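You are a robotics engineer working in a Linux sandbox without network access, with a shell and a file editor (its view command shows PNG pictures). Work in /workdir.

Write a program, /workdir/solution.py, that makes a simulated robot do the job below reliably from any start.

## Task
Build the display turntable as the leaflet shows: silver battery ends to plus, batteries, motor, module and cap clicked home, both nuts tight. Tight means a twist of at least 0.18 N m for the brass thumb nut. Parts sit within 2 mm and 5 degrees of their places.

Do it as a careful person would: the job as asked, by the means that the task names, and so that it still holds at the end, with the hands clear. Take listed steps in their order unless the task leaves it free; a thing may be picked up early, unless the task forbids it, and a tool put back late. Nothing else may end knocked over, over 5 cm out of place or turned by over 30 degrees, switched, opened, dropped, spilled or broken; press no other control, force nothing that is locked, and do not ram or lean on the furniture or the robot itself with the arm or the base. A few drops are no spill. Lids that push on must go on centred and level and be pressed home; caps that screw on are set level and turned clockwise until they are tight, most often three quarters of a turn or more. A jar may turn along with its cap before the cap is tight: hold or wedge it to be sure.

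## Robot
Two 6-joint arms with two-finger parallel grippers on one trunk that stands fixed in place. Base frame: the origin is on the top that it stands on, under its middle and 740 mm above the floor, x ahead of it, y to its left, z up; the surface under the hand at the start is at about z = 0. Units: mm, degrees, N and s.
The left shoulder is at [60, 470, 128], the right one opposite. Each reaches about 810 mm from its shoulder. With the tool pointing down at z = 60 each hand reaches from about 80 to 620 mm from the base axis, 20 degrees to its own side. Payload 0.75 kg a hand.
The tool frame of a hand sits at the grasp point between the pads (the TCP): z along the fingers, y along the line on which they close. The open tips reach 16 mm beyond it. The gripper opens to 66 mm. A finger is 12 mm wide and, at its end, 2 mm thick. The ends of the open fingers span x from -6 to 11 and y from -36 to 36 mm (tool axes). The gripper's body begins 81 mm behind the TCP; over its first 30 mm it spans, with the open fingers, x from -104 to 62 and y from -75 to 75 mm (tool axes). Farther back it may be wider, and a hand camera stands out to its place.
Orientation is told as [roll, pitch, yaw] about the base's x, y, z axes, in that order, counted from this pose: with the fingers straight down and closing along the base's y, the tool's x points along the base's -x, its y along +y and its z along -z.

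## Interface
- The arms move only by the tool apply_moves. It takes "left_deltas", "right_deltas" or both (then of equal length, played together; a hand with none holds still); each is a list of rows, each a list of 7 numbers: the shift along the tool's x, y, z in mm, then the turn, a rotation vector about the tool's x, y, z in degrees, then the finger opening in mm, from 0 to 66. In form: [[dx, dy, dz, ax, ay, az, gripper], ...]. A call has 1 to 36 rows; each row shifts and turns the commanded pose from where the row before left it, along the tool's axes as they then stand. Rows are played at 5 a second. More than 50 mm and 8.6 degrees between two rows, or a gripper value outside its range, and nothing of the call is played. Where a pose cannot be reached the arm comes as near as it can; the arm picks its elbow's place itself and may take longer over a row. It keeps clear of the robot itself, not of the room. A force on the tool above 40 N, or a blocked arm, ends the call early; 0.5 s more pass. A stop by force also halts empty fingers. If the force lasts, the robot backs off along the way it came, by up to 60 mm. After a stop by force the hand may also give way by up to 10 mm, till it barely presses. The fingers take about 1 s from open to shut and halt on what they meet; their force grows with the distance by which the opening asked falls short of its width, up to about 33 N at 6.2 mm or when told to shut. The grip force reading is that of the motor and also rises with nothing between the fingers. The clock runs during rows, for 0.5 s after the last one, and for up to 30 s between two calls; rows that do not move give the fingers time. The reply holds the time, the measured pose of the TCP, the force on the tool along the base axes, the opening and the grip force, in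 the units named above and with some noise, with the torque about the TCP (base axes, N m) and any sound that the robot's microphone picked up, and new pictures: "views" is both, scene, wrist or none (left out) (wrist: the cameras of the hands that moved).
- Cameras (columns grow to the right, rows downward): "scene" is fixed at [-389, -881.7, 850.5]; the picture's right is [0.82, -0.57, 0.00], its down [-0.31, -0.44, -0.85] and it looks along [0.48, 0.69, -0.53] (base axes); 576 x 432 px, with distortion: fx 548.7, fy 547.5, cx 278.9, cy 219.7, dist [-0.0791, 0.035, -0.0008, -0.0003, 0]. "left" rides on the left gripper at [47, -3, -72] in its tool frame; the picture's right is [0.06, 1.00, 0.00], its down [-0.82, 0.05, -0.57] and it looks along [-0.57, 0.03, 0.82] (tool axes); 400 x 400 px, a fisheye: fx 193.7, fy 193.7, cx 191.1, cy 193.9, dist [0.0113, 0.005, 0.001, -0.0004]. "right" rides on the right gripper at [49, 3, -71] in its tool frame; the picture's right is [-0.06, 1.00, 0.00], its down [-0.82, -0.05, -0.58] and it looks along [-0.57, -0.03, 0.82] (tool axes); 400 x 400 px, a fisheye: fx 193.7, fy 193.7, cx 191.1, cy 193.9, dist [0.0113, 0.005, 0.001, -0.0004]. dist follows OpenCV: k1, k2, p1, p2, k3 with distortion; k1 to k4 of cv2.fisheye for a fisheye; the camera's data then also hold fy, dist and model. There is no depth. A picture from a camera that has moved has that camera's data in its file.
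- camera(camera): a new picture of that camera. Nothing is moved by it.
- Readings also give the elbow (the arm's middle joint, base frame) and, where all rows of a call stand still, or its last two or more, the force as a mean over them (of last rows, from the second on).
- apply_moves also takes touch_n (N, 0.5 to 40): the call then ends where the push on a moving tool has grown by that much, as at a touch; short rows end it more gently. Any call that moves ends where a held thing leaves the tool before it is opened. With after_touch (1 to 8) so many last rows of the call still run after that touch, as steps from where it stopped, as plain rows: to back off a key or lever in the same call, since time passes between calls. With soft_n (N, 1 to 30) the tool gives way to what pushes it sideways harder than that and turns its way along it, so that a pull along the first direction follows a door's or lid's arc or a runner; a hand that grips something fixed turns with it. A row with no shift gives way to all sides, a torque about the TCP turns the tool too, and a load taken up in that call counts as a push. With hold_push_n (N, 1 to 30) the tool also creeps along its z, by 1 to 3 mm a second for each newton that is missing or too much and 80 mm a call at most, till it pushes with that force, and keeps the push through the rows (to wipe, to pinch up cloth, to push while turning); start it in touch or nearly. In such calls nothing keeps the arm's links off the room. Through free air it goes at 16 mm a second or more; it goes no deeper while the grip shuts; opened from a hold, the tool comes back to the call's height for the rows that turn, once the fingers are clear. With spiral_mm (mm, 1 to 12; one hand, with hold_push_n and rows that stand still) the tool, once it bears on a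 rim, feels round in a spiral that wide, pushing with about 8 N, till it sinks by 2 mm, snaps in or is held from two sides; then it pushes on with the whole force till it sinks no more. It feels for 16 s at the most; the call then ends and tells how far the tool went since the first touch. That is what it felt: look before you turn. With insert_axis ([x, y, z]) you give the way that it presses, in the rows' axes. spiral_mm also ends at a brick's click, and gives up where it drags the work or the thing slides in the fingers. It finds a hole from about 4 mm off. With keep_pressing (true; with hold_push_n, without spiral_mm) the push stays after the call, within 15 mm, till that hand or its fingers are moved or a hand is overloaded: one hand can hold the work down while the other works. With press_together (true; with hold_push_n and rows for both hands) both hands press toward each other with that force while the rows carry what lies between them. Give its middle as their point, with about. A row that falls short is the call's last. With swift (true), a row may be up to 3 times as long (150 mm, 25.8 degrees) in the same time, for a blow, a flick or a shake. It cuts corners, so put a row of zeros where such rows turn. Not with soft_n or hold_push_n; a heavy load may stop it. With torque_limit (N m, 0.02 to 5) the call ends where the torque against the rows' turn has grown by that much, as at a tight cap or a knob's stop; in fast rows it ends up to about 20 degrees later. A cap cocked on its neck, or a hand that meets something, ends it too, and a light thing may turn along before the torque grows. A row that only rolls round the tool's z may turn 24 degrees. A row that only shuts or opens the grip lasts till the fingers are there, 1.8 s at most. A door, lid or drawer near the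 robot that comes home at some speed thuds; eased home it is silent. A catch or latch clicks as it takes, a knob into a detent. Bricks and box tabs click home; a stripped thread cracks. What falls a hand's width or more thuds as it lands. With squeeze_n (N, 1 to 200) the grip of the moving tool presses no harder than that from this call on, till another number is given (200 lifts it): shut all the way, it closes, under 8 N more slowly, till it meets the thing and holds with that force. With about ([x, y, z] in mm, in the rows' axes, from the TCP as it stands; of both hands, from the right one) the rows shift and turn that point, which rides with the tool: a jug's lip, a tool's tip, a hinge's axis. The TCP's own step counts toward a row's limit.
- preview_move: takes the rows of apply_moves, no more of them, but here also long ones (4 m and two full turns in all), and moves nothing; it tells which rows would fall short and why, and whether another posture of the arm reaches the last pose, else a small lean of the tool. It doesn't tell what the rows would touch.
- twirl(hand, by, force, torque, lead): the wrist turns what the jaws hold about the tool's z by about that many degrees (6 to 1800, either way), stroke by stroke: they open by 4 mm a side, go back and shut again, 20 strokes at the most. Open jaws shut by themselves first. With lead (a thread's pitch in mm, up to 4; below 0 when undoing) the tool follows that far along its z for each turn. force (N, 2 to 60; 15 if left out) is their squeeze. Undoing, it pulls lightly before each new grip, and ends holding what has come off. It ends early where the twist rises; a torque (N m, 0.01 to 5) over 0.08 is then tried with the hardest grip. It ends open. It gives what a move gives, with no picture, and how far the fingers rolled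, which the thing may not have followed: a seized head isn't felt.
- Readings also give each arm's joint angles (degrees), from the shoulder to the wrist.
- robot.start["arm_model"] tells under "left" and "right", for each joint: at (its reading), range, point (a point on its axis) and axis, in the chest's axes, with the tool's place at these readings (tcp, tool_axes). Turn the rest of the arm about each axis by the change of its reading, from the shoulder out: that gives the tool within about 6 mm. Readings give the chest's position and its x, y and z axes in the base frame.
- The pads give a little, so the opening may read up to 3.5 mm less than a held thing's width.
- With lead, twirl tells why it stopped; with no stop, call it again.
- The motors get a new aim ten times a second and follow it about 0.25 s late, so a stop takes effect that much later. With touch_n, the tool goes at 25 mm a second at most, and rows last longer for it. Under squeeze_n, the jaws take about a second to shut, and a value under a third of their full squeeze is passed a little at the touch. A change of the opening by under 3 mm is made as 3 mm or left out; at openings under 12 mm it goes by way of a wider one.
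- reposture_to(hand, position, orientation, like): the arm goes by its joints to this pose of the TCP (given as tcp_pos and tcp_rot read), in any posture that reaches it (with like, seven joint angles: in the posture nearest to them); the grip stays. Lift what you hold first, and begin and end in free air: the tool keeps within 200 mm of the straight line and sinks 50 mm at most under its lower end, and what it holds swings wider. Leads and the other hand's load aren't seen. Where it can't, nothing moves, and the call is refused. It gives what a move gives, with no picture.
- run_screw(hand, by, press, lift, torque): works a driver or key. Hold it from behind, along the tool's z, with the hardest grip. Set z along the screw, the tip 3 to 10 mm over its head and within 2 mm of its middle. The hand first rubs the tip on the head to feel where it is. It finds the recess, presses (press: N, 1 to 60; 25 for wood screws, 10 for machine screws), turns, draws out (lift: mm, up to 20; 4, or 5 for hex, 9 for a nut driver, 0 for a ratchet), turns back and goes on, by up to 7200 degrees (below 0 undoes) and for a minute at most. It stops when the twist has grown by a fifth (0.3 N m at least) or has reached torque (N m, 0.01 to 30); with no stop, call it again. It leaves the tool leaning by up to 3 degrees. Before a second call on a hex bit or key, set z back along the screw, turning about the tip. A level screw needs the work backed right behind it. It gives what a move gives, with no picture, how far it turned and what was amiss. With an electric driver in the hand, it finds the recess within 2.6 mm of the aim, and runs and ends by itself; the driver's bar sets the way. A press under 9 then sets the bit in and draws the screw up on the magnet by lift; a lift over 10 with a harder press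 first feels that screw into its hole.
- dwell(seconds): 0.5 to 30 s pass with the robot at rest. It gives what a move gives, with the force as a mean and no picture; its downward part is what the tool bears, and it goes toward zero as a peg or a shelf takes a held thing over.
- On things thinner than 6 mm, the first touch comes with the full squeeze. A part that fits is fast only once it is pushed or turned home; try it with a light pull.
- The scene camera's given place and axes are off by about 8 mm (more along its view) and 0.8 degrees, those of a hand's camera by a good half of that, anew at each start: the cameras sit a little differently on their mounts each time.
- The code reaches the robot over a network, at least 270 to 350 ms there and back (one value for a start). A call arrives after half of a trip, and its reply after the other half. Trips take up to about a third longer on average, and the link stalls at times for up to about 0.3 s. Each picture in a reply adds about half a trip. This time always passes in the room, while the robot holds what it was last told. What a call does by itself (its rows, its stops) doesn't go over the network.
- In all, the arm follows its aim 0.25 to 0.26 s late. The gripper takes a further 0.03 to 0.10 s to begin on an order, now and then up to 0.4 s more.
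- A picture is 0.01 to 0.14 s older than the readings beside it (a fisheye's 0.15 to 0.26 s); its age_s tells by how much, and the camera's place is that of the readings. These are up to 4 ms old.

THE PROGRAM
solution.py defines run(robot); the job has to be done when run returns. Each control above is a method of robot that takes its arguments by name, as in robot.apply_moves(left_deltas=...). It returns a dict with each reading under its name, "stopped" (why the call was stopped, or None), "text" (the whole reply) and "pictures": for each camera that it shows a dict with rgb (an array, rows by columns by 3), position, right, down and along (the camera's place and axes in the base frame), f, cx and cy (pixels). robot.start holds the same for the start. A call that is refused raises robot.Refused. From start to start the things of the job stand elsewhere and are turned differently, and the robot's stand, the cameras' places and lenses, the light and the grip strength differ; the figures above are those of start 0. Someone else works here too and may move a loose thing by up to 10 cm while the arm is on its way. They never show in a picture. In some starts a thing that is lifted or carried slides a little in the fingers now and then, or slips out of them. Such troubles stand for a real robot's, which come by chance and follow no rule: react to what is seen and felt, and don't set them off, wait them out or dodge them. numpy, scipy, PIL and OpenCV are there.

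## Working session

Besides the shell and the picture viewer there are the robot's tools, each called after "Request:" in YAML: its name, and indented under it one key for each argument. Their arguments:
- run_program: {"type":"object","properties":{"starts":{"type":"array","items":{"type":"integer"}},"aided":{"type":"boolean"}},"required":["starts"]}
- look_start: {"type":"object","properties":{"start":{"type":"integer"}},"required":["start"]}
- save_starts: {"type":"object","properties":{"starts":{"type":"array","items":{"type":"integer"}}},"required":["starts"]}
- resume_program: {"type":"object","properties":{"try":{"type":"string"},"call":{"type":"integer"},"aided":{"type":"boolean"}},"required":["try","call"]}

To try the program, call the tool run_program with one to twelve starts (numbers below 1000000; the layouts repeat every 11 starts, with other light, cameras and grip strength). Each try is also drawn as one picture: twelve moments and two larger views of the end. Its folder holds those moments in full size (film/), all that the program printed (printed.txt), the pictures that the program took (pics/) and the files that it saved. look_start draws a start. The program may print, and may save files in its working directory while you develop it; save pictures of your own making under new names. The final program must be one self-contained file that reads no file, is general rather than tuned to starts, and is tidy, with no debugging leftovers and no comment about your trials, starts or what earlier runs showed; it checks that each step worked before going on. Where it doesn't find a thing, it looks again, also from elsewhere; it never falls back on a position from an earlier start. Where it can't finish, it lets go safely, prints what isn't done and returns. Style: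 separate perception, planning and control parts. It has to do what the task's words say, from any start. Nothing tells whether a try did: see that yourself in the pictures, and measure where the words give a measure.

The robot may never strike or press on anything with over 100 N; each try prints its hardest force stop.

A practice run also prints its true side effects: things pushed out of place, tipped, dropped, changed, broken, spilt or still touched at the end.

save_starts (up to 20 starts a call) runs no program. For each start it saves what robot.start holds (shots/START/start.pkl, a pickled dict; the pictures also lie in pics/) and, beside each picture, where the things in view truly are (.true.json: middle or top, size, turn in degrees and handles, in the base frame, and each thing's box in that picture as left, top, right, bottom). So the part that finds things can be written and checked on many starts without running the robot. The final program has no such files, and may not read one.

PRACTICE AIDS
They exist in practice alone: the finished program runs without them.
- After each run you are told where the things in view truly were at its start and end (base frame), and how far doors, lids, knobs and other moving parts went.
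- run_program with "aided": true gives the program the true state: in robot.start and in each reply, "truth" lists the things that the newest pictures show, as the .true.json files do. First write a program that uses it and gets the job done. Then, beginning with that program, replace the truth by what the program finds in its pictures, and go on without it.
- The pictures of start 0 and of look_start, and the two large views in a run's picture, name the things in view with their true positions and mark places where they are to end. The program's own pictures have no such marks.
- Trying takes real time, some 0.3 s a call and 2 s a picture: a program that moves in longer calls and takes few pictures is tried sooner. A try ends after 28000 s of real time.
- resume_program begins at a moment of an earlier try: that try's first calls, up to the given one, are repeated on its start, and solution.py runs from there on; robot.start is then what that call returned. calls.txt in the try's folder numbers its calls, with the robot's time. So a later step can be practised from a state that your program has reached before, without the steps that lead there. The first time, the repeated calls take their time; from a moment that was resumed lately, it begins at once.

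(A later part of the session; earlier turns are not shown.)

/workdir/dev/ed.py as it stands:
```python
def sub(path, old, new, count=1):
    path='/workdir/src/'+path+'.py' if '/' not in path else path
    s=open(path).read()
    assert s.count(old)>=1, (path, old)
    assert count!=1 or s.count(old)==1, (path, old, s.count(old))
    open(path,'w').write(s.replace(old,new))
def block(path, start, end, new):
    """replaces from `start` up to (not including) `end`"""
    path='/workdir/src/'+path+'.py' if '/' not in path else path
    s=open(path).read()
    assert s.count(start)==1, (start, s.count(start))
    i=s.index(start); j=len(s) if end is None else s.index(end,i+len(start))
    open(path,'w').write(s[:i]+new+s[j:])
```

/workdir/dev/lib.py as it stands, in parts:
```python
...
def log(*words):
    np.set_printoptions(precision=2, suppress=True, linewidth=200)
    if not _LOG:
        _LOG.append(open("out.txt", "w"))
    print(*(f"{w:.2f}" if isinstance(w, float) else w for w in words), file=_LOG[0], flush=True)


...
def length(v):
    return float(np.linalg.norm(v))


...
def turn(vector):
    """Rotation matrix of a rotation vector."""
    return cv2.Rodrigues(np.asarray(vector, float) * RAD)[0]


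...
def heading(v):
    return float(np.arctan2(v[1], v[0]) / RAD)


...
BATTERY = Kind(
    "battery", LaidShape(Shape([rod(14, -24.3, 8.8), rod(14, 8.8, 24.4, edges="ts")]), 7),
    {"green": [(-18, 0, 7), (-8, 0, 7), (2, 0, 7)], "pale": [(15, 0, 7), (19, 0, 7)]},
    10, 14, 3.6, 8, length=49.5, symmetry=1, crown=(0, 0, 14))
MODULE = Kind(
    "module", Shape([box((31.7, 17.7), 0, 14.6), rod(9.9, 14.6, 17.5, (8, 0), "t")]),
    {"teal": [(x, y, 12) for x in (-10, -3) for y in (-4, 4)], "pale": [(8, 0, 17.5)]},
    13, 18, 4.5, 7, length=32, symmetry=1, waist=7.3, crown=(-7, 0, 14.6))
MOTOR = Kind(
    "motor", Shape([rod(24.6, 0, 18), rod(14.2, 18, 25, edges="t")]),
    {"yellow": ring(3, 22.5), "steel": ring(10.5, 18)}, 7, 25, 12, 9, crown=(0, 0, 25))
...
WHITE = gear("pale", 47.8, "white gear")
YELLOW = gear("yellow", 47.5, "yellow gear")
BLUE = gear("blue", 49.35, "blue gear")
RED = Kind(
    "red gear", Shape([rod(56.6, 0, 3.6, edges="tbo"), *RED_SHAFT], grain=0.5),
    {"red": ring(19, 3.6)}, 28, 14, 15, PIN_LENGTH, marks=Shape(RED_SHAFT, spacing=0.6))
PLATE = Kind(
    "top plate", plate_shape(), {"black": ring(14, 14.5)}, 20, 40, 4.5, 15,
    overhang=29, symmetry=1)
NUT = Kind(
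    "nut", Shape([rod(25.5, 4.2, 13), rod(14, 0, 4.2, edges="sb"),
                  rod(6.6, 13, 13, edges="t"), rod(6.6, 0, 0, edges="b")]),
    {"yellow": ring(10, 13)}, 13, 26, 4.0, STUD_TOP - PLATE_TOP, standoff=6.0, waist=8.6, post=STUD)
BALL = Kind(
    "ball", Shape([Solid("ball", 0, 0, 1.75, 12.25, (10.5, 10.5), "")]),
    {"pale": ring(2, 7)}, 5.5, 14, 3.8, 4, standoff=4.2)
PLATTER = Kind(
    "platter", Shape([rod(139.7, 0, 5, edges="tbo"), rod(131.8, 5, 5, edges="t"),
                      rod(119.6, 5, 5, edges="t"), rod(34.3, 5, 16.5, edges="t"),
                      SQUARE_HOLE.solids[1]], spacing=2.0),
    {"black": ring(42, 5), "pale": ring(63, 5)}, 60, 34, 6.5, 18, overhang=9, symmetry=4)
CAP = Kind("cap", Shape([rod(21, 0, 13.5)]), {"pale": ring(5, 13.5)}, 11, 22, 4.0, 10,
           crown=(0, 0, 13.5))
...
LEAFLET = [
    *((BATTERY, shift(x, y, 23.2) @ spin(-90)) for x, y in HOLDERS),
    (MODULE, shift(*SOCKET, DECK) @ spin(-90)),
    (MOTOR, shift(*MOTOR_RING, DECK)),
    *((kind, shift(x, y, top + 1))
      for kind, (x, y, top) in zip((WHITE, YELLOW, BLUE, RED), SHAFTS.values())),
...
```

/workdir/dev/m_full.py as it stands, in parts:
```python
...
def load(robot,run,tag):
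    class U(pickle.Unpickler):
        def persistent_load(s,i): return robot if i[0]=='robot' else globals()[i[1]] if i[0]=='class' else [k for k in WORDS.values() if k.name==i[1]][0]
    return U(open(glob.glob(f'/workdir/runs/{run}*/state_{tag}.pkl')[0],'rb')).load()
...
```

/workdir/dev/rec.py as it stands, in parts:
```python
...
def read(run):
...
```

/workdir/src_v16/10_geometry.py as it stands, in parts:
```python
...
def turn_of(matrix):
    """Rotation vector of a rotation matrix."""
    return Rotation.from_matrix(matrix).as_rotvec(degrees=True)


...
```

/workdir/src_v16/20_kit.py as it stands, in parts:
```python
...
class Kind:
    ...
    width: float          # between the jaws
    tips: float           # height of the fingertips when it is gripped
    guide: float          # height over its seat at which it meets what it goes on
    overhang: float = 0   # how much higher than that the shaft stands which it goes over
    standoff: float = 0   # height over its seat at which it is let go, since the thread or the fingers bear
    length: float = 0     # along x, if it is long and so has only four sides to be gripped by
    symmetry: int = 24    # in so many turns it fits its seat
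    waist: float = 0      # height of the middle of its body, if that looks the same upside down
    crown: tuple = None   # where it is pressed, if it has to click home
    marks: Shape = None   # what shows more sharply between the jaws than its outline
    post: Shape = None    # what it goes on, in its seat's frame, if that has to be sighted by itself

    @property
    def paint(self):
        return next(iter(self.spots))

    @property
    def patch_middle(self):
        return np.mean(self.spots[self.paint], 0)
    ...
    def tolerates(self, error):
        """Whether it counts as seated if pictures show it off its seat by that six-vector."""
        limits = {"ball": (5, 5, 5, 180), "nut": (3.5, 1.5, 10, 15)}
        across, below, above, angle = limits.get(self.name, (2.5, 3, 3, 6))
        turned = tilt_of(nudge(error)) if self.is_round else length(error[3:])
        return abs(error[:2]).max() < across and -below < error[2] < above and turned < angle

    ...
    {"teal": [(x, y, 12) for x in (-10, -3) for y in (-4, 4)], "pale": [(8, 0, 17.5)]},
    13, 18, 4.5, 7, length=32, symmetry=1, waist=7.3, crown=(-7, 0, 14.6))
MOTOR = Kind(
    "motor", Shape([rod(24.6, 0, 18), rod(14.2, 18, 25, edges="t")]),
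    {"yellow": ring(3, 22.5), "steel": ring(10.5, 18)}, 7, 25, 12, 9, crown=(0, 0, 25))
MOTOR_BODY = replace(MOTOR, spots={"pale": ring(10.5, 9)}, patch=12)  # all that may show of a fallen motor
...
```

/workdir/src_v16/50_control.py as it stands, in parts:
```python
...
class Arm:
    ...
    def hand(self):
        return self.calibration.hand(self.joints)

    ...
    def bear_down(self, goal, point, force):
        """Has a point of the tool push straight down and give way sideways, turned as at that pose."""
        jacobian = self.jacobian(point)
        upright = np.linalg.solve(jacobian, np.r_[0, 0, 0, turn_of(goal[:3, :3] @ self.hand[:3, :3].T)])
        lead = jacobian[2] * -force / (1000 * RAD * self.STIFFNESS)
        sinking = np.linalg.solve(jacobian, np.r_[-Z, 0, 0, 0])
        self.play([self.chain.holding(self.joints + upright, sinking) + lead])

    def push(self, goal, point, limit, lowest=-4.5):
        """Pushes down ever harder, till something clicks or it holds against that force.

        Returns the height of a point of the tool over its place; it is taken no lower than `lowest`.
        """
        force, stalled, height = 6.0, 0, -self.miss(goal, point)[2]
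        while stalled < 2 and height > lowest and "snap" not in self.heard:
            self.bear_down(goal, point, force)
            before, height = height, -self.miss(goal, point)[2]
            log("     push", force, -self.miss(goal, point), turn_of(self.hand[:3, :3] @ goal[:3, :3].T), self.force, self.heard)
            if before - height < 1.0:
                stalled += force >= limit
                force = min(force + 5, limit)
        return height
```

```bash
cd /workdir && cat src/35_finding.py
```

```text
# Large parts first, since they explain what would pass for small ones; look-alikes together.
SEARCH_ORDER = [(PLATTER,), (RED,), (BLUE,), (PLATE,), (WHITE,), (BATTERY,), (MODULE,),
                (YELLOW, NUT, MOTOR), (CAP, BALL)]
CLOSE_RANGE = 115.0


@dataclass
class Blob:
    """A patch of paint in a picture."""
    picture: Picture
    point: np.ndarray
    strength: float

    def at_height(self, height):
        eye = self.picture.eye
        return eye + (self.point - eye) * (height - eye[2]) / (self.point[2] - eye[2])

    def shows_any(self, things):
        """Whether the line of sight to the blob meets one of these things."""
        line = self.at_height(np.arange(-4.0, self.picture.eye[2], 2)[:, None])
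        return any(shape.distance(carry(inverse(frame), line)).min() < 3 for shape, frame in things)


def find_blobs(picture, kind, height=16.0, least=0.25):
    """Patches of the paint and the size that a kind of part has."""
    above = picture.eye[2] - height
    scale = max(above / 170, kind.patch / 9)
    points, pixels = picture.plan(picture.eye, [2.6 * above] * 2, height, scale)
    paint = picture.paint(kind.paint, pixels) * picture.shows(pixels)
    radius = kind.patch / scale
    inner = cv2.GaussianBlur(np.float32(paint), (0, 0), 0.5 * radius)
    around = [cv2.warpAffine(inner, np.c_[np.eye(2), 1.8 * radius * way[:2]], inner.shape[::-1])
              for way in circle(8)]
    strength = inner - np.max([a + b for a, b in zip(around[:4], around[4:])], 0) / 2
    peaks = (inner == cv2.dilate(inner, np.ones((2 * int(radius) + 1,) * 2))) & (strength > least)
    return [Blob(picture, point, float(value)) for point, value in zip(points[peaks], strength[peaks])]


def likeness(kind, frame, picture, paints=None):
    """How well the picture shows a kind's paints where they would be: up to 1."""
    eye = carry(inverse(frame), picture.eye)
    value, from_below = 1.0, eye[2] < kind.height
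    squash = (0.6, 0.6, 0.5) if kind in (CAP, NUT) and angle_between(eye, Z) > 55 else 1  # its side shows
    for paint in paints or kind.spots:
        pixels = picture.project(carry(frame, np.multiply(kind.spots[paint], squash)))[None]
        shown = picture.shows(pixels)
        shares = np.maximum(picture.paint(paint, pixels), 0.5 * picture.glare(pixels) * (paint == "yellow"))
        share = shares[shown].mean() if shown.any() else 0.25
        value *= max(0.4 + 0.6 * min(share / 0.65, 1), 0.8 * from_below)
    return value


def doubt(kind, across, along, tilt, yaw):
    """The spread for a fit of a kind of part; turns that do not show get none."""
    return (across, across, along, 0.01 if kind in (BATTERY, BALL) else tilt,
            0.01 if kind is BALL else tilt, 0.01 if kind.symmetry == 24 else yaw)


def unrolled(kind, rotation):
    """A battery's roll about its own axis means nothing, so its y is taken to be level."""
    axis = rotation[:, 0]
    return turn(Z * heading(axis)) @ turn(Y * (angle_between(axis, Z) - 90)) if kind is BATTERY else rotation


def rest_poses(workplace, kind, blob):
    """Poses in which a part may stand if that blob is its patch, each with how unsure it is.

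    A part stands upright, or leans on the mat's edge.
    """
    patch = kind.patch_middle
    yaws = [0] if kind.is_round else range(0, 360, 24)

    def resting(rotation, floor):
        rotation = unrolled(kind, rotation)
        lowest = (kind.shape.skin @ rotation[2]).min() if rotation[2, 2] < 0.9999 else 0
        return pose(rotation, blob.at_height(floor - lowest + rotation[2] @ patch) - rotation @ patch)

    local = carry(inverse(workplace.mat), blob.point)[:2]
    beyond = abs(local) - BOARD_SIZE / 2
    floors = [floor for floor, sign in ((BOARD_TOP, 1), (0.0, -1)) if sign * beyond.max() < 14]
    poses = [(resting(turn(Z * yaw), floor), doubt(kind, 4, 1.5, 0.3, 12))
             for floor in floors for yaw in yaws]
    for axis in (0, 1):
        if -10 < beyond[axis] < kind.radius + 10 and beyond[1 - axis] < kind.radius and kind is not BALL:
            hinge = np.cross(Z, workplace.mat[:3, axis] * np.sign(local[axis]))
            steepest = min(np.arcsin(min(BOARD_TOP / (0.85 * kind.radius), 1)) / RAD, 52)
            for tilt in np.arange(steepest, 0.4 * steepest, -13):
                poses += [(resting(turn(hinge * tilt) @ turn(Z * yaw), 0.0), doubt(kind, 4, 2, 7, 12))
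                          for yaw in yaws]
    return poses


def search_reaches(kind, point, picture):
    """How far in pixels each round of a fit looks for the edges of a part that is about at that point."""
    pixel = length(point - picture.eye) / picture.focal[0]
    return np.clip(np.array([4, 3, 2, 1.4, 1, 0.8]) * np.clip(kind.patch / 12 / pixel, 0.4, 1.6), 0.8, 7)


def footing(workplace, kind, frame, is_level):
    """How well the ground would bear a part at that pose: up to 1."""
    touch = ramp(abs(workplace.from_ground(carry(frame, kind.shape.skin)).min()), 9, 3.5)
    return touch * (0.6 + 0.4 * ramp(abs(workplace.from_ground(frame[None, :3, 3])[0]), 6, 3) if is_level else 0.93)


def recognise(workplace, kind, blob, pictures):
    """The part of that kind whose pose best explains a blob."""
    poses = rest_poses(workplace, kind, blob)
    looks = [likeness(kind, guess, blob.picture) for guess, _ in poses]
    parts = []
    for (guess, spread), look in zip(poses, looks):
        if look > max(looks) - 0.25 or kind.is_round:
            fit = fit_shape(kind.shape, guess, pictures, spread, search_reaches(kind, blob.point, blob.picture))
            score = fit.score * max(likeness(kind, fit.pose, picture) for picture in pictures)
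            score *= ramp(blob.strength, -0.1, 0.55) * footing(workplace, kind, fit.pose, tilt_of(guess) < 1)
            parts.append(Part(kind, fit.pose, score))
    return max(parts, key=lambda part: part.score)


def sight(workplace, kind, pictures, known, spot):
    """Parts of one kind that pictures seem to show, apart from the known things."""
    blobs = [blob for picture in pictures for blob in find_blobs(picture, kind)
             if workplace.could_lie_at(blob.point)
             and (spot is None or length((blob.point - spot)[:2]) < CLOSE_RANGE)]
    blobs.sort(key=lambda blob: -blob.strength / length(blob.point - blob.picture.eye))
    tried, parts = [], []
    for blob in blobs:
        again = sum(length(blob.point - point) < kind.patch + 6 for point in tried)
        if again < 2 and len(tried) < (20 if kind is BALL else 10) and not blob.shows_any(known):
            tried.append(blob.point)
            parts.append(recognise(workplace, kind, blob, [blob.picture] if spot is None else pictures))
    return [part for part in parts if part.score > 0.35]


def take_stock(workplace, pictures, kinds, spot=None):
    """The loose parts of these kinds that pictures show.

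    Pictures that one arm took of one spot are used together; else each is judged by itself.
    """
    found, unjudged = [], list(SEARCH_ORDER)
    for group in SEARCH_ORDER:
        unjudged.remove(group)
        if set(group) & set(kinds):
            later = [kind for other in unjudged if set(other) & set(kinds) for kind in other]
            others = [part for part in workplace.loose if part.kind not in (*group, *later)]
            known = workplace.assembly() + workplace.furniture() + [
                (part.kind.shape, part.pose) for part in others + found]
            parts = [part for kind in group if workplace.needed(kind)
                     for part in sight(workplace, kind, pictures, known, spot)]
            for part in sorted(parts, key=lambda part: -part.score):
                if not any(part.overlaps(other) for other in found if other.kind in group):
                    found.append(part)
    return found


def unexplained_patches(workplace, kind, pictures):
    """Points clear of known things at which two pictures show a kind's paint, with those pictures.

    The plainest come first.
    """
    alike = [(part.kind.shape, part.pose) for part in workplace.loose + workplace.built
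             if part.kind.paint == kind.paint]
    blobs = [blob for picture in pictures for height in (16.0, 60.0) if picture.eye[2] > height + 60
             for blob in find_blobs(picture, kind, height, 0.13 if kind is MOTOR else 0.25)
             if not blob.shows_any(alike)]
    lines = [blob.at_height(np.arange(0.0, 125)[:, None]) for blob in blobs]
    patches = []
    for (a, line), (b, other) in itertools.combinations(zip(blobs, lines), 2):
        apart = np.linalg.norm(line - other, axis=1)
        point = (line + other)[apart.argmin()] / 2
        if (apart.min() < 3 + 0.3 * kind.patch and workplace.could_lie_at(point)
                and angle_between(point - a.picture.eye, point - b.picture.eye) > 12
                and workplace.room(point[None])[0] > 0.3 * kind.patch_middle[2]):
            farthest = max(length(point - blob.picture.eye) for blob in (a, b))
            patches.append((a.strength * b.strength / farthest, point, [a.picture, b.picture]))
    chosen = []
    for _, point, views in sorted(patches, key=lambda patch: -patch[0]):
        if all(length(point - other) > kind.patch + 6 for other, _ in chosen):
            chosen.append((point, views))
    return chosen


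def attitudes(kind):
    """Rotations in which a fallen part may lie, evenly spread. Only small parts turn over."""
    step = np.clip(400 / kind.radius, 9, 22.5)
    for tilt in np.arange(0, 1 if kind is BALL else 181 if kind.radius < 20 else 37, step):
        for way in np.linspace(0, 360, max(round(360 / step * np.sin(tilt * RAD)), 1), endpoint=False):
            for yaw in [0] if kind.is_round else range(0, 360, 24):
                yield unrolled(kind, turn(Z * way) @ turn(Y * tilt) @ turn(Z * yaw))


def stray_poses(workplace, kind, point):
    """Poses of a fallen part whose paint shows at that point: just there, on the ground under it, or seated."""
    for rotation in attitudes(kind):
        shows_whole = kind is not MOTOR and rotation[2, 2] < 0.5
        frame = pose(rotation, point - rotation @ (kind.height / 2 * Z if shows_whole else kind.patch_middle))
        yield frame
        drop = carry(frame, kind.shape.skin)[:, 2].min() - workplace.floor(point)
        if 3 < abs(drop) < 15:
            yield moved(frame, -drop * Z)
    for seat in (workplace.chassis @ seat for other, seat in LEAFLET if other is kind):
        if length((seat[:3, 3] - point)[:2]) < 25:
            yield seat


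def lying_poses(workplace, kind, point):
    """Poses of a round part on its side on level ground, about at that point."""
    ground = shift(*point[:2], workplace.floor(point))
    for step, way in itertools.product((0 * X, *4 * circle(4)), range(0, 180, 20)):
        yield moved(ground, step) @ spin(way) @ kind.tipped(90, 0)


def rest_likelihood(workplace, kind, frame):
    """Up to 1; less if a part would be sunk into something, or is small and would topple."""
    skin = carry(frame, kind.shape.skin)
    distance = workplace.distance(skin)
    feet = skin[distance < distance.min() + 2] - skin.mean(0)
    overhang = (feet @ circle(16).T).min(0).max() * (kind.radius < 20)
    return ramp(np.mean(distance < -2.5), 0.3, 0.05) * (1 - 0.15 * ramp(overhang, 0, 3))


def best_explanations(workplace, kind, pictures, guesses, spread):
    """The dozen parts that fit the pictures best, from these guesses of their pose."""
    def judged(guess, rounds):
        reaches = search_reaches(kind, guess[:3, 3], pictures[0])[rounds]
        fit = fit_shape(kind.shape, guess, pictures, spread, reaches, workplace.assembly())
        looks = np.mean([likeness(kind, fit.pose, picture) for picture in pictures]) * ramp(fit.points, 20, 50)
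        return Part(kind, fit.pose, fit.score * looks * rest_likelihood(workplace, kind, fit.pose))

    rough = sorted((judged(guess, [0, 2]) for guess in guesses), key=lambda part: -part.score)
    return [judged(part.pose, slice(None)) for part in rough[:12]]


def find_strays(workplace, kind, pictures, spot=None):
    """A list with a part that has fallen over or onto something, or an empty one. This search is slow."""
    rivals = [other for other in workplace.loose if other in workplace.candidates(other.kind)]
    workplace, leads, parts = workplace.for_sure(), [], []
    for guise, count in ((MOTOR, 2), (MOTOR_BODY, 2)) if kind is MOTOR else ((kind, 3),):
        leads += [(guise, point, views) for point, views in unexplained_patches(workplace, guise, pictures)
                  if spot is None or length((point - spot)[:2]) < CLOSE_RANGE][:count]
    if spot is not None and all(length(point - spot) > 15 for _, point, _ in leads):
        leads.append((kind, spot, pictures))
    for guise, point, views in leads:
        parts += best_explanations(workplace, kind, views, stray_poses(workplace, guise, point), doubt(kind, 5, 5, 9, 12))
        if kind is CAP:  # its ends mirror the ground, so a fit that is not tied to the ground goes astray
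            lying = best_explanations(workplace, kind, views, lying_poses(workplace, kind, point), (1, 4, 4, 12, 1, 0.01))
            parts += [replace(part, score=1.2 * part.score) for part in lying]
    log("  strays", [(p.position.round().tolist(), round(tilt_of(p.pose)), round(p.score, 2)) for p in sorted(parts, key=lambda part: -part.score)[:3]])
    least = 0.22 if spot is None else 0.35  # what is seen from afar gets a closer look
    parts = [part for part in parts if part.score > max(
        (other.score + 0.06 for other in rivals if other.overlaps(part) and other.score > 0.34), default=least)]
    return sorted(parts, key=lambda part: part.score)[-1:]


def track(part, picture, between_fingers=False):
    """Brings a part's pose up to date; tells whether the picture shows it about where it was.

    Between the fingers it may be too dark or hidden for that, and a faint sign of it will do.
    """
    kind = part.kind
    if part.has_tumbled:
        fit = fit_shape(kind.shape, part.pose, [picture], (2.5, 2.5, 1, 0.6, 0.6, 3), pivot=shift(*part.middle))
        score = fit.score
    else:
        fit = fit_shape(kind.shape, part.pose, [picture], doubt(kind, 2.5, 0.4, 0.6, 5))
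        score = fit.score * likeness(kind, fit.pose, picture, [kind.paint])
    log("  track", gap(part.pose, fit.pose), fit.score, score, fit.points)
    found = score > 0.28 and length(gap(part.pose, fit.pose)[:3]) < 4
    if found:
        part.pose = fit.pose
    return found or (between_fingers and (fit.score > 0.2 or fit.points < 25))


def shows_hole(part, picture):
    """Whether a picture shows a hole in the middle of a part's underside."""
    place = fit_shape(part.kind.shape, part.pose, [picture], (2, 2, 2, 4, 1, 0.01)).pose
    inner, outer = (picture.grey(carry(place, points)) for points in (disc(3.6), 7 * circle(24)))
    log("  hole", inner.min(), np.percentile(outer, (10, 30, 50)))
    return inner.min() < 0.6 * np.percentile(outer, 30)


def right_way_round(part, pictures):
    """Of the poses in which the body of a nut or module would look alike, the one whose hub or knob shows."""
    kind, middle = part.kind, shift(0, 0, part.kind.waist)
    fits = [fit_shape(kind.shape, part.pose @ middle @ pose(turn(180 * axis)) @ inverse(middle), pictures,
                      doubt(kind, 2, 2, 2, 2), (2, 1.4, 1, 0.8))
            for axis in ((0 * X, X) if kind is NUT else (0 * X, X, Y, Z))]

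    def plainness(fit):
        if kind is NUT:
            return fit.score * fit.points ** 0.55
        knob = carry(fit.pose, kind.spots["pale"] + ring(3.5, -1))
        return sum(picture.paint("pale", picture.project(knob)[None]).mean() for picture in pictures)

    best = max(fits, key=plainness)
    log("  ends", np.array([plainness(fit) for fit in fits]))
    return part.pose if best is fits[0] else best.pose


def glitter(point, picture):
    """How well a picture shows the bright and dark flecks of a steel ball at that point: up to 1."""
    return ramp(np.log(picture.grey(point + disc(3.2)) + 8).std(), 0.05, 0.13)


def squared_up(kind, held):
    """A part's pose in the hand once the closing jaws have brought it into line."""
    closing = held[1, :3]
    rotation = held[:3, :3] @ turn_between(kind.face(closing), closing)
    middle = carry(inverse(held), Fingers.PAD) * Z
    return pose(rotation, carry(held, middle) * (X + Z) - rotation @ middle)


def fit_in_hand(kind, held, pictures, spread, starts, reaches=(2.5, 2, 1.4, 1, 0.8)):
    """The best fit of a part between the jaws, from these shifts (x, z) of a pose in the hand."""
    views, pads = [picture.from_hand() for picture in pictures], shift(*Fingers.PAD)
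    return max((fit_shape(kind.marks or kind.shape, held, views, spread, reaches,
                          start=shift(x, 0, z) @ held, pivot=pads) for x, z in starts),
               key=lambda fit: fit.score)


def find_grasp(kind, expected, pictures):
    """How a part sits between the jaws that have just closed on it."""
    swing = 0.1 if kind.marks else 1
    return fit_in_hand(kind, expected, pictures, (1, 0.3, 0.5, swing / 2, swing, swing),
                       [(0, 0), (2, 0), (-2, 0)]).pose


def find_slide(kind, held, pictures):
    """The new pose of a part that has slid along the fingers or swung between them, or None."""
    if kind is BALL:  # it mirrors whatever is near, and its seat is wide
        return None
    firm = fit_in_hand(kind, held, pictures, (0.05, 0.05, 0.05, 0.05, 0.05, 0.05), [(0, 0)], (0.8,))
    slid = fit_in_hand(kind, held, pictures, (0.3, 0.2, 4, 0.1, 0.1 if kind.marks else 8, 0.3),
                       [(0, z) for z in (0, 2.5, 5, 7.5, -3)])
    way = gap(held, slid.pose)
    log("  inhand", way, firm.score, slid.score)
    clearly = slid.score > max(firm.score + 0.14, 0.4) and (length(way[:3]) > 1.5 or length(way[3:]) > 4)
    return slid.pose if clearly else None


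def refit_chassis(workplace, pictures, hiders=()):
    """The fit of the chassis to newer pictures, from where it was."""
    shape, place = workplace.landmark()
    hiders = [*(thing for thing in workplace.assembly() if thing[0] is not shape), *hiders]
    fit = fit_shape(shape, place, pictures, (2, 2, 0.3, 0.1, 0.1, 1 if shape is not PLATTER.shape else 0.1),
                    hiders=hiders)
    log("  chassis", gap(place, fit.pose), fit.score, fit.points)
    fit.pose = levelled(fit.pose @ inverse(place) @ workplace.chassis)
    return fit


def find_post(post, place, picture, hiders):
    """The level step by which a picture shows a post to be off its place, or None if it does not show it."""
    fit = max((fit_shape(post, place, [picture], (2, 2, 0.1, 0.01, 0.01, 0.01), (2.5, 2, 1.4, 1, 0.8), hiders,
                         start=moved(place, step)) for step in (0 * X, *(1.5 * circle(4)))),
              key=lambda fit: fit.score)
    log("  post", (fit.pose - place)[:3, 3], fit.score, fit.points)
    return (fit.pose - place)[:3, 3] * (X + Y) if fit.score > 0.33 and fit.points > 24 else None


def find_in_seat(workplace, kind, seat, pictures):
    """The six-vector by which a part is off its seat, or None if the pictures do not show it there."""
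    place = workplace.chassis @ seat
    fit = max((fit_shape(kind.shape, moved(place, up * Z), pictures, doubt(kind, 2, 2, 3, 4),
                         hiders=workplace.assembly()) for up in np.arange(0, kind.standoff + 1, 3)),
              key=lambda fit: fit.score)
    if kind is BALL:
        score = 0.5 * min(glitter(carry(place, kind.patch_middle), picture) for picture in pictures)
    else:
        score = fit.score * max(likeness(kind, fit.pose, picture) for picture in pictures)
    log("  seated", gap(place, fit.pose), fit.score, score / max(fit.score, 1e-3), fit.points)
    return gap(place, fit.pose) if score > 0.25 else None


def square_turn(square, frame, pictures):
    """How a square is turned on a round part that is at that pose."""
    fits = [fit_shape(square, frame @ spin(yaw), pictures, (1, 1, 1, 0.3, 0.3, 10), (2, 1.4, 1, 0.8))
            for yaw in range(0, 90, 15)]
    log("  square", [(round(f.score, 2), round(heading(f.pose[:3, 0]) % 90, 1)) for f in fits])
    return spin(heading((inverse(frame) @ max(fits, key=lambda fit: fit.score).pose)[:3, 0]))
```

```bash
cd /workdir/dev && cat > verdict.py <<'EOF'
"""verdict.py RUN...: last true sighting of each part in aided runs, against its seat; count of snaps"""
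import sys,glob,pickle,numpy as np
from lib import *
W={'battery':BATTERY,'module':MODULE,'motor':MOTOR,'white':WHITE,'yellow g':YELLOW,'blue':BLUE,'red d':RED,'top plate':PLATE,'nut':NUT,'ball':BALL,'platter':PLATTER,'cap':CAP}
ZZ={BATTERY:31.5,MODULE:29,MOTOR:32.3,WHITE:47,YELLOW:52,BLUE:57,RED:84,PLATE:76.3,NUT:79,BALL:80,PLATTER:95,CAP:111}
for run in sys.argv[1:]:
  for d in sorted(glob.glob(f'/workdir/runs/{run}*')):
    snaps=0; ch=None; last={}; T=[]
    with open(d+'/log.pkl','rb') as f:
        while True:
            try: e=pickle.load(f)
            except (EOFError,pickle.UnpicklingError): break
            r=e['reply']
            if not r: continue
            snaps+=str(r.get('heard')).count('snap')
            if not r.get('pictures'): continue
            for t in r.get('truth') or []:
                if 'chassis' in t['name']: ch=t
            for t in r.get('truth') or []:
                k=[v for w,v in W.items() if w in t['name'] and 'bottle' not in t['name']]
                if not k or not ch: continue
                p=turn(Z*(-90-ch['yaw']))@(np.array(t['centre'])-(*ch['centre'][:2],0))
                for i,(kk,s) in enumerate(LEAFLET):
                    if kk is k[0] and length((p-s[:3,3])[:2])<8: last[i]=(length((p-s[:3,3])[:2]),p[2]-ZZ[kk],t['tilt'],e['n'])
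    bad=[f"{LEAFLET[i][0].name}:"+('unseen' if i not in last else 'xy%.1f z%.1f t%d @%d'%last[i]) for i in range(16)
         if i not in last or last[i][0]>2.2 or abs(last[i][1])>0.9 or (last[i][2]>2 and LEAFLET[i][0] not in(BALL,BATTERY))]
    print(d[14:],'snaps',snaps,bad)
EOF
(python3 verdict.py 047 043 > v1.txt 2>&1 &); python3 verdict.py 046 045 039 > v2.txt 2>&1; sleep 5; cat v1.txt v2.txt | grep -v "snaps 5 \[\]" | cut -c1-250; cat v1.txt v2.txt | wc -l
cat > t263.py <<'EOF'
import glob,re,numpy as np,collections
np.set_printoptions(precision=1,suppress=True,linewidth=200)
S=collections.defaultdict(list)
for d in sorted(glob.glob('../runs/04[3-9]_start*')+glob.glob('../runs/039_start*')):
    try: L=open(d+'/out.txt',errors='ignore').read()
    except: continue
    for blk in re.split(r'(?m)^STEP ',L)[1:]:
        k=blk.split()[1]; m=re.findall(r'(?m)^  seated \[([^\]]*)\]',blk); D=re.findall(r'(?m)^  down (\S+)',blk)
        if m and D:
            v=np.array(m[-1].split(),float); S[k].append((abs(v[:2]).max(),v[2],np.hypot(v[3],v[4]),float(D[-1])))
for k,v in S.items():
    v=np.array(v); s=np.sort(v,0); print(k,len(v),'xy',s[-3:,0],'z',s[[0,1,len(v)//2,-3,-2,-1],1],'tilt',s[-3:,2],'down',s[[0,len(v)//2,-3,-2,-1],3])
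EOF
python3 t263.py
```

```text
047_start118 snaps 5 ['battery:unseen', 'battery:unseen', 'module:unseen', 'motor:unseen', 'white gear:unseen', 'yellow gear:unseen', 'blue gear:unseen', 'red gear:unseen', 'top plate:unseen', 'nut:unseen', 'nut:unseen', 'ball:unseen', 'ball:unseen',
047_start119 snaps 5 ['cap:xy0.0 z1.0 t1 @1024']
047_start120 snaps 4 ['motor:xy2.1 z3.7 t23 @985', 'white gear:xy0.5 z3.0 t3 @985', 'yellow gear:xy0.5 z0.0 t3 @985']
047_start122 snaps 5 ['ball:xy2.6 z0.0 t20 @958']
047_start123 snaps 5 ['cap:xy0.0 z0.0 t3 @987']
043_start81 snaps 5 ['cap:xy0.0 z0.0 t3 @973']
043_start84 snaps 5 ['battery:unseen', 'battery:unseen', 'module:unseen', 'motor:unseen', 'white gear:unseen', 'yellow gear:unseen', 'blue gear:unseen', 'red gear:unseen', 'top plate:unseen', 'nut:unseen', 'nut:unseen', 'ball:unseen', 'ball:unseen', 
043_start85 snaps 5 ['battery:unseen', 'battery:unseen', 'module:unseen', 'motor:unseen', 'white gear:unseen', 'yellow gear:unseen', 'blue gear:unseen', 'red gear:unseen', 'top plate:unseen', 'nut:unseen', 'nut:unseen', 'ball:unseen', 'ball:unseen', 
043_start87 snaps 3 ['battery:unseen', 'battery:unseen', 'module:unseen', 'motor:unseen', 'white gear:unseen', 'yellow gear:unseen', 'blue gear:unseen', 'red gear:unseen', 'top plate:unseen', 'nut:unseen', 'nut:unseen', 'ball:unseen', 'ball:unseen', 
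046_start103 snaps 5 ['motor:xy0.7 z1.7 t2 @976']
046_start105 snaps 5 ['ball:xy2.6 z0.0 t20 @1437']
046_start106 snaps 5 ['ball:xy2.6 z0.0 t3 @1344']
046_start107 snaps 5 ['ball:xy3.4 z0.0 t97 @1187', 'ball:xy3.1 z0.0 t17 @1187']
046_start108 snaps 5 ['battery:unseen', 'battery:unseen', 'module:unseen', 'motor:unseen', 'white gear:unseen', 'yellow gear:unseen', 'blue gear:unseen', 'red gear:unseen', 'top plate:unseen', 'nut:unseen', 'nut:unseen', 'ball:unseen', 'ball:unseen',
046_start110 snaps 4 ['cap:unseen']
046_start111 snaps 5 ['battery:unseen', 'battery:unseen', 'module:unseen', 'motor:unseen', 'white gear:unseen', 'yellow gear:unseen', 'blue gear:unseen', 'red gear:unseen', 'top plate:unseen', 'nut:unseen', 'nut:unseen', 'ball:unseen', 'ball:unseen',
046_start112 snaps 5 ['ball:xy2.2 z0.0 t86 @1007']
046_start113 snaps 5 ['cap:xy0.0 z1.0 t0 @1453']
046_start114 snaps 5 ['ball:xy2.7 z0.0 t4 @1014']
045_start100 snaps 4 ['battery:unseen', 'battery:unseen', 'module:unseen', 'motor:unseen', 'white gear:unseen', 'yellow gear:unseen', 'blue gear:unseen', 'red gear:unseen', 'top plate:unseen', 'nut:unseen', 'nut:unseen', 'ball:unseen', 'ball:unseen',
045_start92 snaps 5 ['ball:xy2.6 z0.0 t1 @1134']
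045_start97 snaps 4 ['motor:xy0.4 z1.7 t2 @1647', 'white gear:xy0.6 z1.0 t1 @1647', 'yellow gear:xy0.6 z2.0 t1 @1647', 'blue gear:xy0.4 z1.0 t1 @1647', 'red gear:xy0.0 z1.0 t1 @1647', 'nut:xy2.2 z41.0 t2 @1062', 'nut:unseen', 'ball:unseen', 'ball:uns
045_start99 snaps 4 ['ball:xy2.9 z0.0 t20 @1168', 'cap:unseen']
039_start44 snaps 5 ['ball:xy2.9 z0.0 t25 @1136']
039_start45 snaps 5 ['battery:unseen', 'battery:unseen', 'module:unseen', 'motor:unseen', 'white gear:unseen', 'yellow gear:unseen', 'blue gear:unseen', 'red gear:unseen', 'top plate:unseen', 'nut:unseen', 'nut:unseen', 'ball:unseen', 'ball:unseen', 
039_start46 snaps 3 ['motor:unseen', 'white gear:unseen', 'yellow gear:unseen', 'blue gear:unseen', 'red gear:unseen', 'top plate:unseen', 'nut:unseen', 'nut:unseen', 'ball:unseen', 'ball:unseen', 'ball:unseen', 'platter:unseen', 'cap:unseen']
039_start47 snaps 5 ['cap:xy1.0 z0.0 t3 @1356']
039_start49 snaps 4 ['module:xy0.8 z1.0 t0 @1179']
039_start50 snaps 5 ['ball:xy2.3 z0.0 t25 @1389']
039_start51 snaps 5 ['ball:xy2.3 z0.0 t4 @1004']
039_start54 snaps 5 ['battery:unseen', 'battery:unseen', 'module:unseen', 'motor:unseen', 'white gear:unseen', 'yellow gear:unseen', 'blue gear:unseen', 'red gear:unseen', 'top plate:unseen', 'nut:unseen', 'nut:unseen', 'ball:unseen', 'ball:unseen', 
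59
battery 117 xy [0.9 0.9 0.9] z [-1.5 -1.3 -0.1  1.8  1.8  1.9] tilt [1.8 2.2 2.6] down [-0.3  4.3  5.6  5.8  6.7]
module 59 xy [1.  1.2 2.3] z [-2.  -2.  -0.7  0.1  0.1  0.6] tilt [3.6 5.7 6.9] down [3.2 4.9 5.8 5.9 5.9]
motor 57 xy [1.9 2.  2. ] z [-2.1 -2.  -0.5  0.8  1.   2.5] tilt [ 5.   6.4 10.7] down [2.  5.1 8.2 8.3 9.1]
white 57 xy [0.5 0.5 0.5] z [-1.  -1.  -0.1  0.5  0.7  2.9] tilt [1.3 1.4 2.9] down [-2.5 -0.7 -0.   0.1  2. ]
yellow 57 xy [0.6 0.6 0.6] z [-1.5 -1.4 -0.3  0.4  0.5  0.6] tilt [1.5 1.5 1.8] down [-2.  -0.6  0.2  0.3  0.5]
blue 57 xy [0.6 0.6 0.7] z [-2.1 -2.  -1.1 -0.6 -0.4 -0.4] tilt [3.3 3.4 4.1] down [-2.7 -1.2 -0.4 -0.3 -0.2]
red 57 xy [0.6 0.6 0.8] z [-2.4 -1.9 -0.7  0.   0.1  0.5] tilt [2.3 2.6 2.8] down [-4.1 -0.6  0.5  0.6  1.6]
top 57 xy [0.9 1.1 1.1] z [-0.8 -0.6 -0.2  0.3  0.3  0.4] tilt [0.5 0.5 0.5] down [-0.4  0.2  0.5  0.7  0.8]
nut 114 xy [2.  2.1 2.2] z [-2.6 -1.9 -0.2  1.7  2.2  9.7] tilt [5.5 6.1 6.4] down [3.  5.6 6.9 6.9 7.1]
ball 168 xy [2.9 3.2 3.2] z [-4.5 -4.4  1.1  4.3  4.7  4.8] tilt [0. 0. 0.] down [0.6 2.5 4.3 4.4 4.5]
platter 56 xy [1.2 1.3 1.5] z [-1.  -0.7  0.6  1.1  1.1  1.2] tilt [1.  1.1 1.2] down [0.1 0.6 0.9 1.  1.4]
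cap 54 xy [1.3 1.8 2.1] z [-1.  -0.9  0.3  1.7  1.8  2.4] tilt [6.5 7.4 8.9] down [3.3 6.1 7.7 7.8 9.1]
```

```bash
cd /workdir/dev && cat > t264.py <<'EOF'
import sys,glob,pickle,numpy as np
from lib import *
np.set_printoptions(precision=2,suppress=True,linewidth=200)
out=[]
for run in sys.argv[2:]:
  for d in sorted(glob.glob(f'/workdir/runs/{run}*')):
    seq={}
    with open(d+'/log.pkl','rb') as f:
        while True:
            try: e=pickle.load(f)
            except (EOFError,pickle.UnpicklingError): break
            r=e['reply']
            if not r or not r.get('pictures'): continue
            T=r.get('truth') or []
            pl=[t for t in T if 'top plate' in t['name'] and t['centre'][2]>70 and t['centre'][2]<78]
            if not pl: continue
            for t in T:
                if 'steel ball' in t['name'] and abs(t['centre'][2]-80)<1.5:
                    p=turn(Z*(-90-pl[0]['yaw']))@(np.array(t['centre'])-pl[0]['centre'])
                    seq.setdefault(int(round(heading(p)/120))%3,[]).append((e['n'],p[0],p[1],pl[0]['yaw']))
    for k,v in seq.items(): out.append((d[14:],k,np.array(v)))
pickle.dump(out,open(sys.argv[1],'wb'))
EOF
(python3 t264.py b1.pkl 047 043 &) ; python3 t264.py b2.pkl 046 039; sleep 3; cat > t265.py <<'EOF'
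import pickle,numpy as np
from lib import *
np.set_printoptions(precision=2,suppress=True,linewidth=200)
o=pickle.load(open('b1.pkl','rb'))+pickle.load(open('b2.pkl','rb'))
for k in range(3):
    P=np.array([(turn(Z*-120*k)@np.r_[v[-1,1:3],0])[:2] for d,kk,v in o if kk==k]); print(k,len(P),P.mean(0),P.std(0),P.min(0),P.max(0))
E=[(length((turn(Z*-120*k)@np.r_[v[-1,1:3],0])[:2]-(52,0)),d,k,v[[0,len(v)//2,-1]].round(1).tolist()) for d,k,v in o]
print(np.percentile([e[0] for e in E],[10,50,75,90,100]))
for e in sorted(E)[-7:]: print(e)
EOF
python3 t265.py; python3 - <<'EOF'
import json,glob
for t in json.load(open(glob.glob('/workdir/shots/0/pics/*left*.true.json')[0]))[:0]: print(t)
import pickle
for f in glob.glob('/workdir/shots/0/pics/*.true.json'):
    j=json.load(open(f)); j=j if isinstance(j,list) else j.get('things',[])
    for t in j:
        if 'ball' in t['name'] or 'plate' in t['name']: print(t['name'],t.get('size'))
EOF
```

```text
0 46 [52.09  0.05] [0.69 0.76] [50.99 -2.  ] [53.01  1.09]
1 46 [52.14 -0.08] [0.66 0.76] [50.61 -1.35] [53.34  1.41]
2 46 [51.8   0.29] [0.64 0.74] [50.61 -1.38] [53.34  1.75]
[0.03 1.   1.03 1.41 2.  ]
(1.437968108967924, '039_start51', 1, [[822.0, -27.0, 44.0, -90.0], [856.0, -27.0, 44.0, -90.0], [893.0, -27.0, 44.0, -90.0]])
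(1.4438556346333984, '047_start122', 2, [[877.0, -26.2, -45.5, -91.0], [957.0, -26.2, -45.5, -91.0], [1028.0, -26.2, -46.5, -91.0]])
(1.6777982548654446, '046_start105', 1, [[1212.0, -26.8, 43.5, -91.0], [1368.0, -26.8, 43.5, -91.0], [1437.0, -26.8, 43.5, -91.0]])
(1.8324950062615841, '039_start53', 2, [[879.0, -25.2, -44.4, -91.0], [955.0, -25.2, -44.4, -91.0], [1036.0, -24.2, -45.4, -91.0]])
(1.8324950062615841, '047_start132', 2, [[1162.0, -26.2, -45.5, -91.0], [1198.0, -24.2, -45.4, -91.0], [1280.0, -24.2, -45.4, -91.0]])
(1.8638421052804157, '047_start143', 1, [[924.0, -26.8, 45.5, -91.0], [970.0, -27.8, 45.5, -91.0], [1088.0, -27.8, 45.5, -91.0]])
(2.0, '039_start45', 0, [[921.0, 52.0, -1.0, -90.0], [1016.0, 52.0, -2.0, -90.0], [1144.0, 52.0, -2.0, -90.0]])Traceback (most recent call last):
  File "<stdin>", line 2, in <module>
KeyError: slice(None, 0, None)
```

```bash
cd /workdir/dev && cat > e19a.py <<'EOF'
from ed import *
B='/workdir/src/70_builder.py'; K='/workdir/src/20_kit.py'; C='/workdir/src/50_control.py'
sub(K,'''    crown: tuple = None   # where it is pressed, if it has to click home
''','''    crown: tuple = None   # where it is pressed, if it has to click home
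    leeway: float = 6     # how far it may give way sideways as it is pushed in; beyond that it cocks
''')
sub(K,"waist=7.3, crown=(-7, 0, 14.6))","waist=7.3, crown=(-1.5, 0, 14.6), leeway=2.8)")
sub(K,"7, 25, 12, 9, crown=(0, 0, 25))","7, 25, 12, 9, crown=(0, 0, 25), leeway=1.6)")
sub(K,"(2.5, 3, 3, 6))","(2.5, 3, 2.1, 6))")
block(C,"    def push(self, goal, point, limit, lowest=-4.5):","        return height\n",'''    def push(self, goal, point, limit, lowest=-4.5, leeway=6.0):
        """Pushes down ever harder, till something clicks or it holds against that force.

        A point of the tool is taken no lower over its place than `lowest`, and no farther beside it
        than `leeway`. Returns the height that it is at.
        """
        force, stalled, miss = 6.0, 0, self.miss(goal, point)
        while stalled < 2 and -miss[2] > lowest and length(miss[:2]) < leeway and "snap" not in self.heard:
            self.bear_down(goal, point, force)
            before, miss = miss, self.miss(goal, point)
            log("     push", force, -miss, turn_of(self.hand[:3, :3] @ goal[:3, :3].T), self.force, self.heard)
            if (miss - before)[2] < 1.0:
                stalled += force >= limit
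                force = min(force + 5, limit)
        return -miss[2]
''')
EOF
cat ed.py; cat t249.py; python3 t249.py 047 | tail -30 | cut -c1-200
```

```text
def sub(path, old, new, count=1):
    path='/workdir/src/'+path+'.py' if '/' not in path else path
    s=open(path).read()
    assert s.count(old)>=1, (path, old)
    assert count!=1 or s.count(old)==1, (path, old, s.count(old))
    open(path,'w').write(s.replace(old,new))
def block(path, start, end, new):
    """replaces from `start` up to (not including) `end`"""
    path='/workdir/src/'+path+'.py' if '/' not in path else path
    s=open(path).read()
    assert s.count(start)==1, (start, s.count(start))
    i=s.index(start); j=len(s) if end is None else s.index(end,i+len(start))
    open(path,'w').write(s[:i]+new+s[j:])
import glob,re,numpy as np,sys
rows=[]
for f in sorted(sum((glob.glob(f'/workdir/runs/{r}*/out.txt') for r in sys.argv[1:]),[])):
    T=[];pre=[]
    for l in list(open(f))+['STEP']:
        if l.startswith('  twist'): T.append(float(l.split()[1]))
        if l.startswith('  stroke'): pre.append(float(l.split()[-2]))
        if l.startswith('STEP'):
            if T: rows.append((max(T),np.median(pre) if pre else np.nan,len(T),f[-21:-8],T))
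            T=[];pre=[]
print(len(rows),'hardest',np.percentile([r[0] for r in rows],[0,5,25,50,100]),'free',np.nanpercentile([r[1] for r in rows],[0,5,50,95,100]),'net',np.nanpercentile([r[0]-r[1] for r in rows],[0,5,25,50,100]))
for r in sorted(rows,key=lambda r:r[0]-r[1])[:8]: print(r)
24 hardest [0.37   0.38   0.3875 0.415  0.53  ] free [0.09  0.1   0.115 0.14  0.14 ] net [0.24 0.26 0.28 0.3  0.43]
(0.38, np.float64(0.14), 6, '/047_start143', [0.2, 0.1, 0.2, 0.36, 0.38, 0.38])
(0.37, np.float64(0.11), 9, '/047_start120', [0.11, 0.19, 0.23, 0.27, 0.29, 0.36, 0.37, 0.35, 0.17])
(0.38, np.float64(0.12), 3, '/047_start121', [0.27, 0.32, 0.38])
(0.38, np.float64(0.11), 6, '/047_start117', [0.29, 0.27, 0.17, 0.18, 0.32, 0.38])
(0.4, np.float64(0.13), 3, '/047_start119', [0.33, 0.4, 0.34])
(0.38, np.float64(0.1), 6, '/047_start118', [0.15, 0.25, 0.25, 0.33, 0.38, 0.37])
(0.4, np.float64(0.12), 3, '/047_start119', [0.4, 0.34, 0.35])
(0.4, np.float64(0.12), 3, '/047_start122', [0.4, 0.35, 0.31])
```

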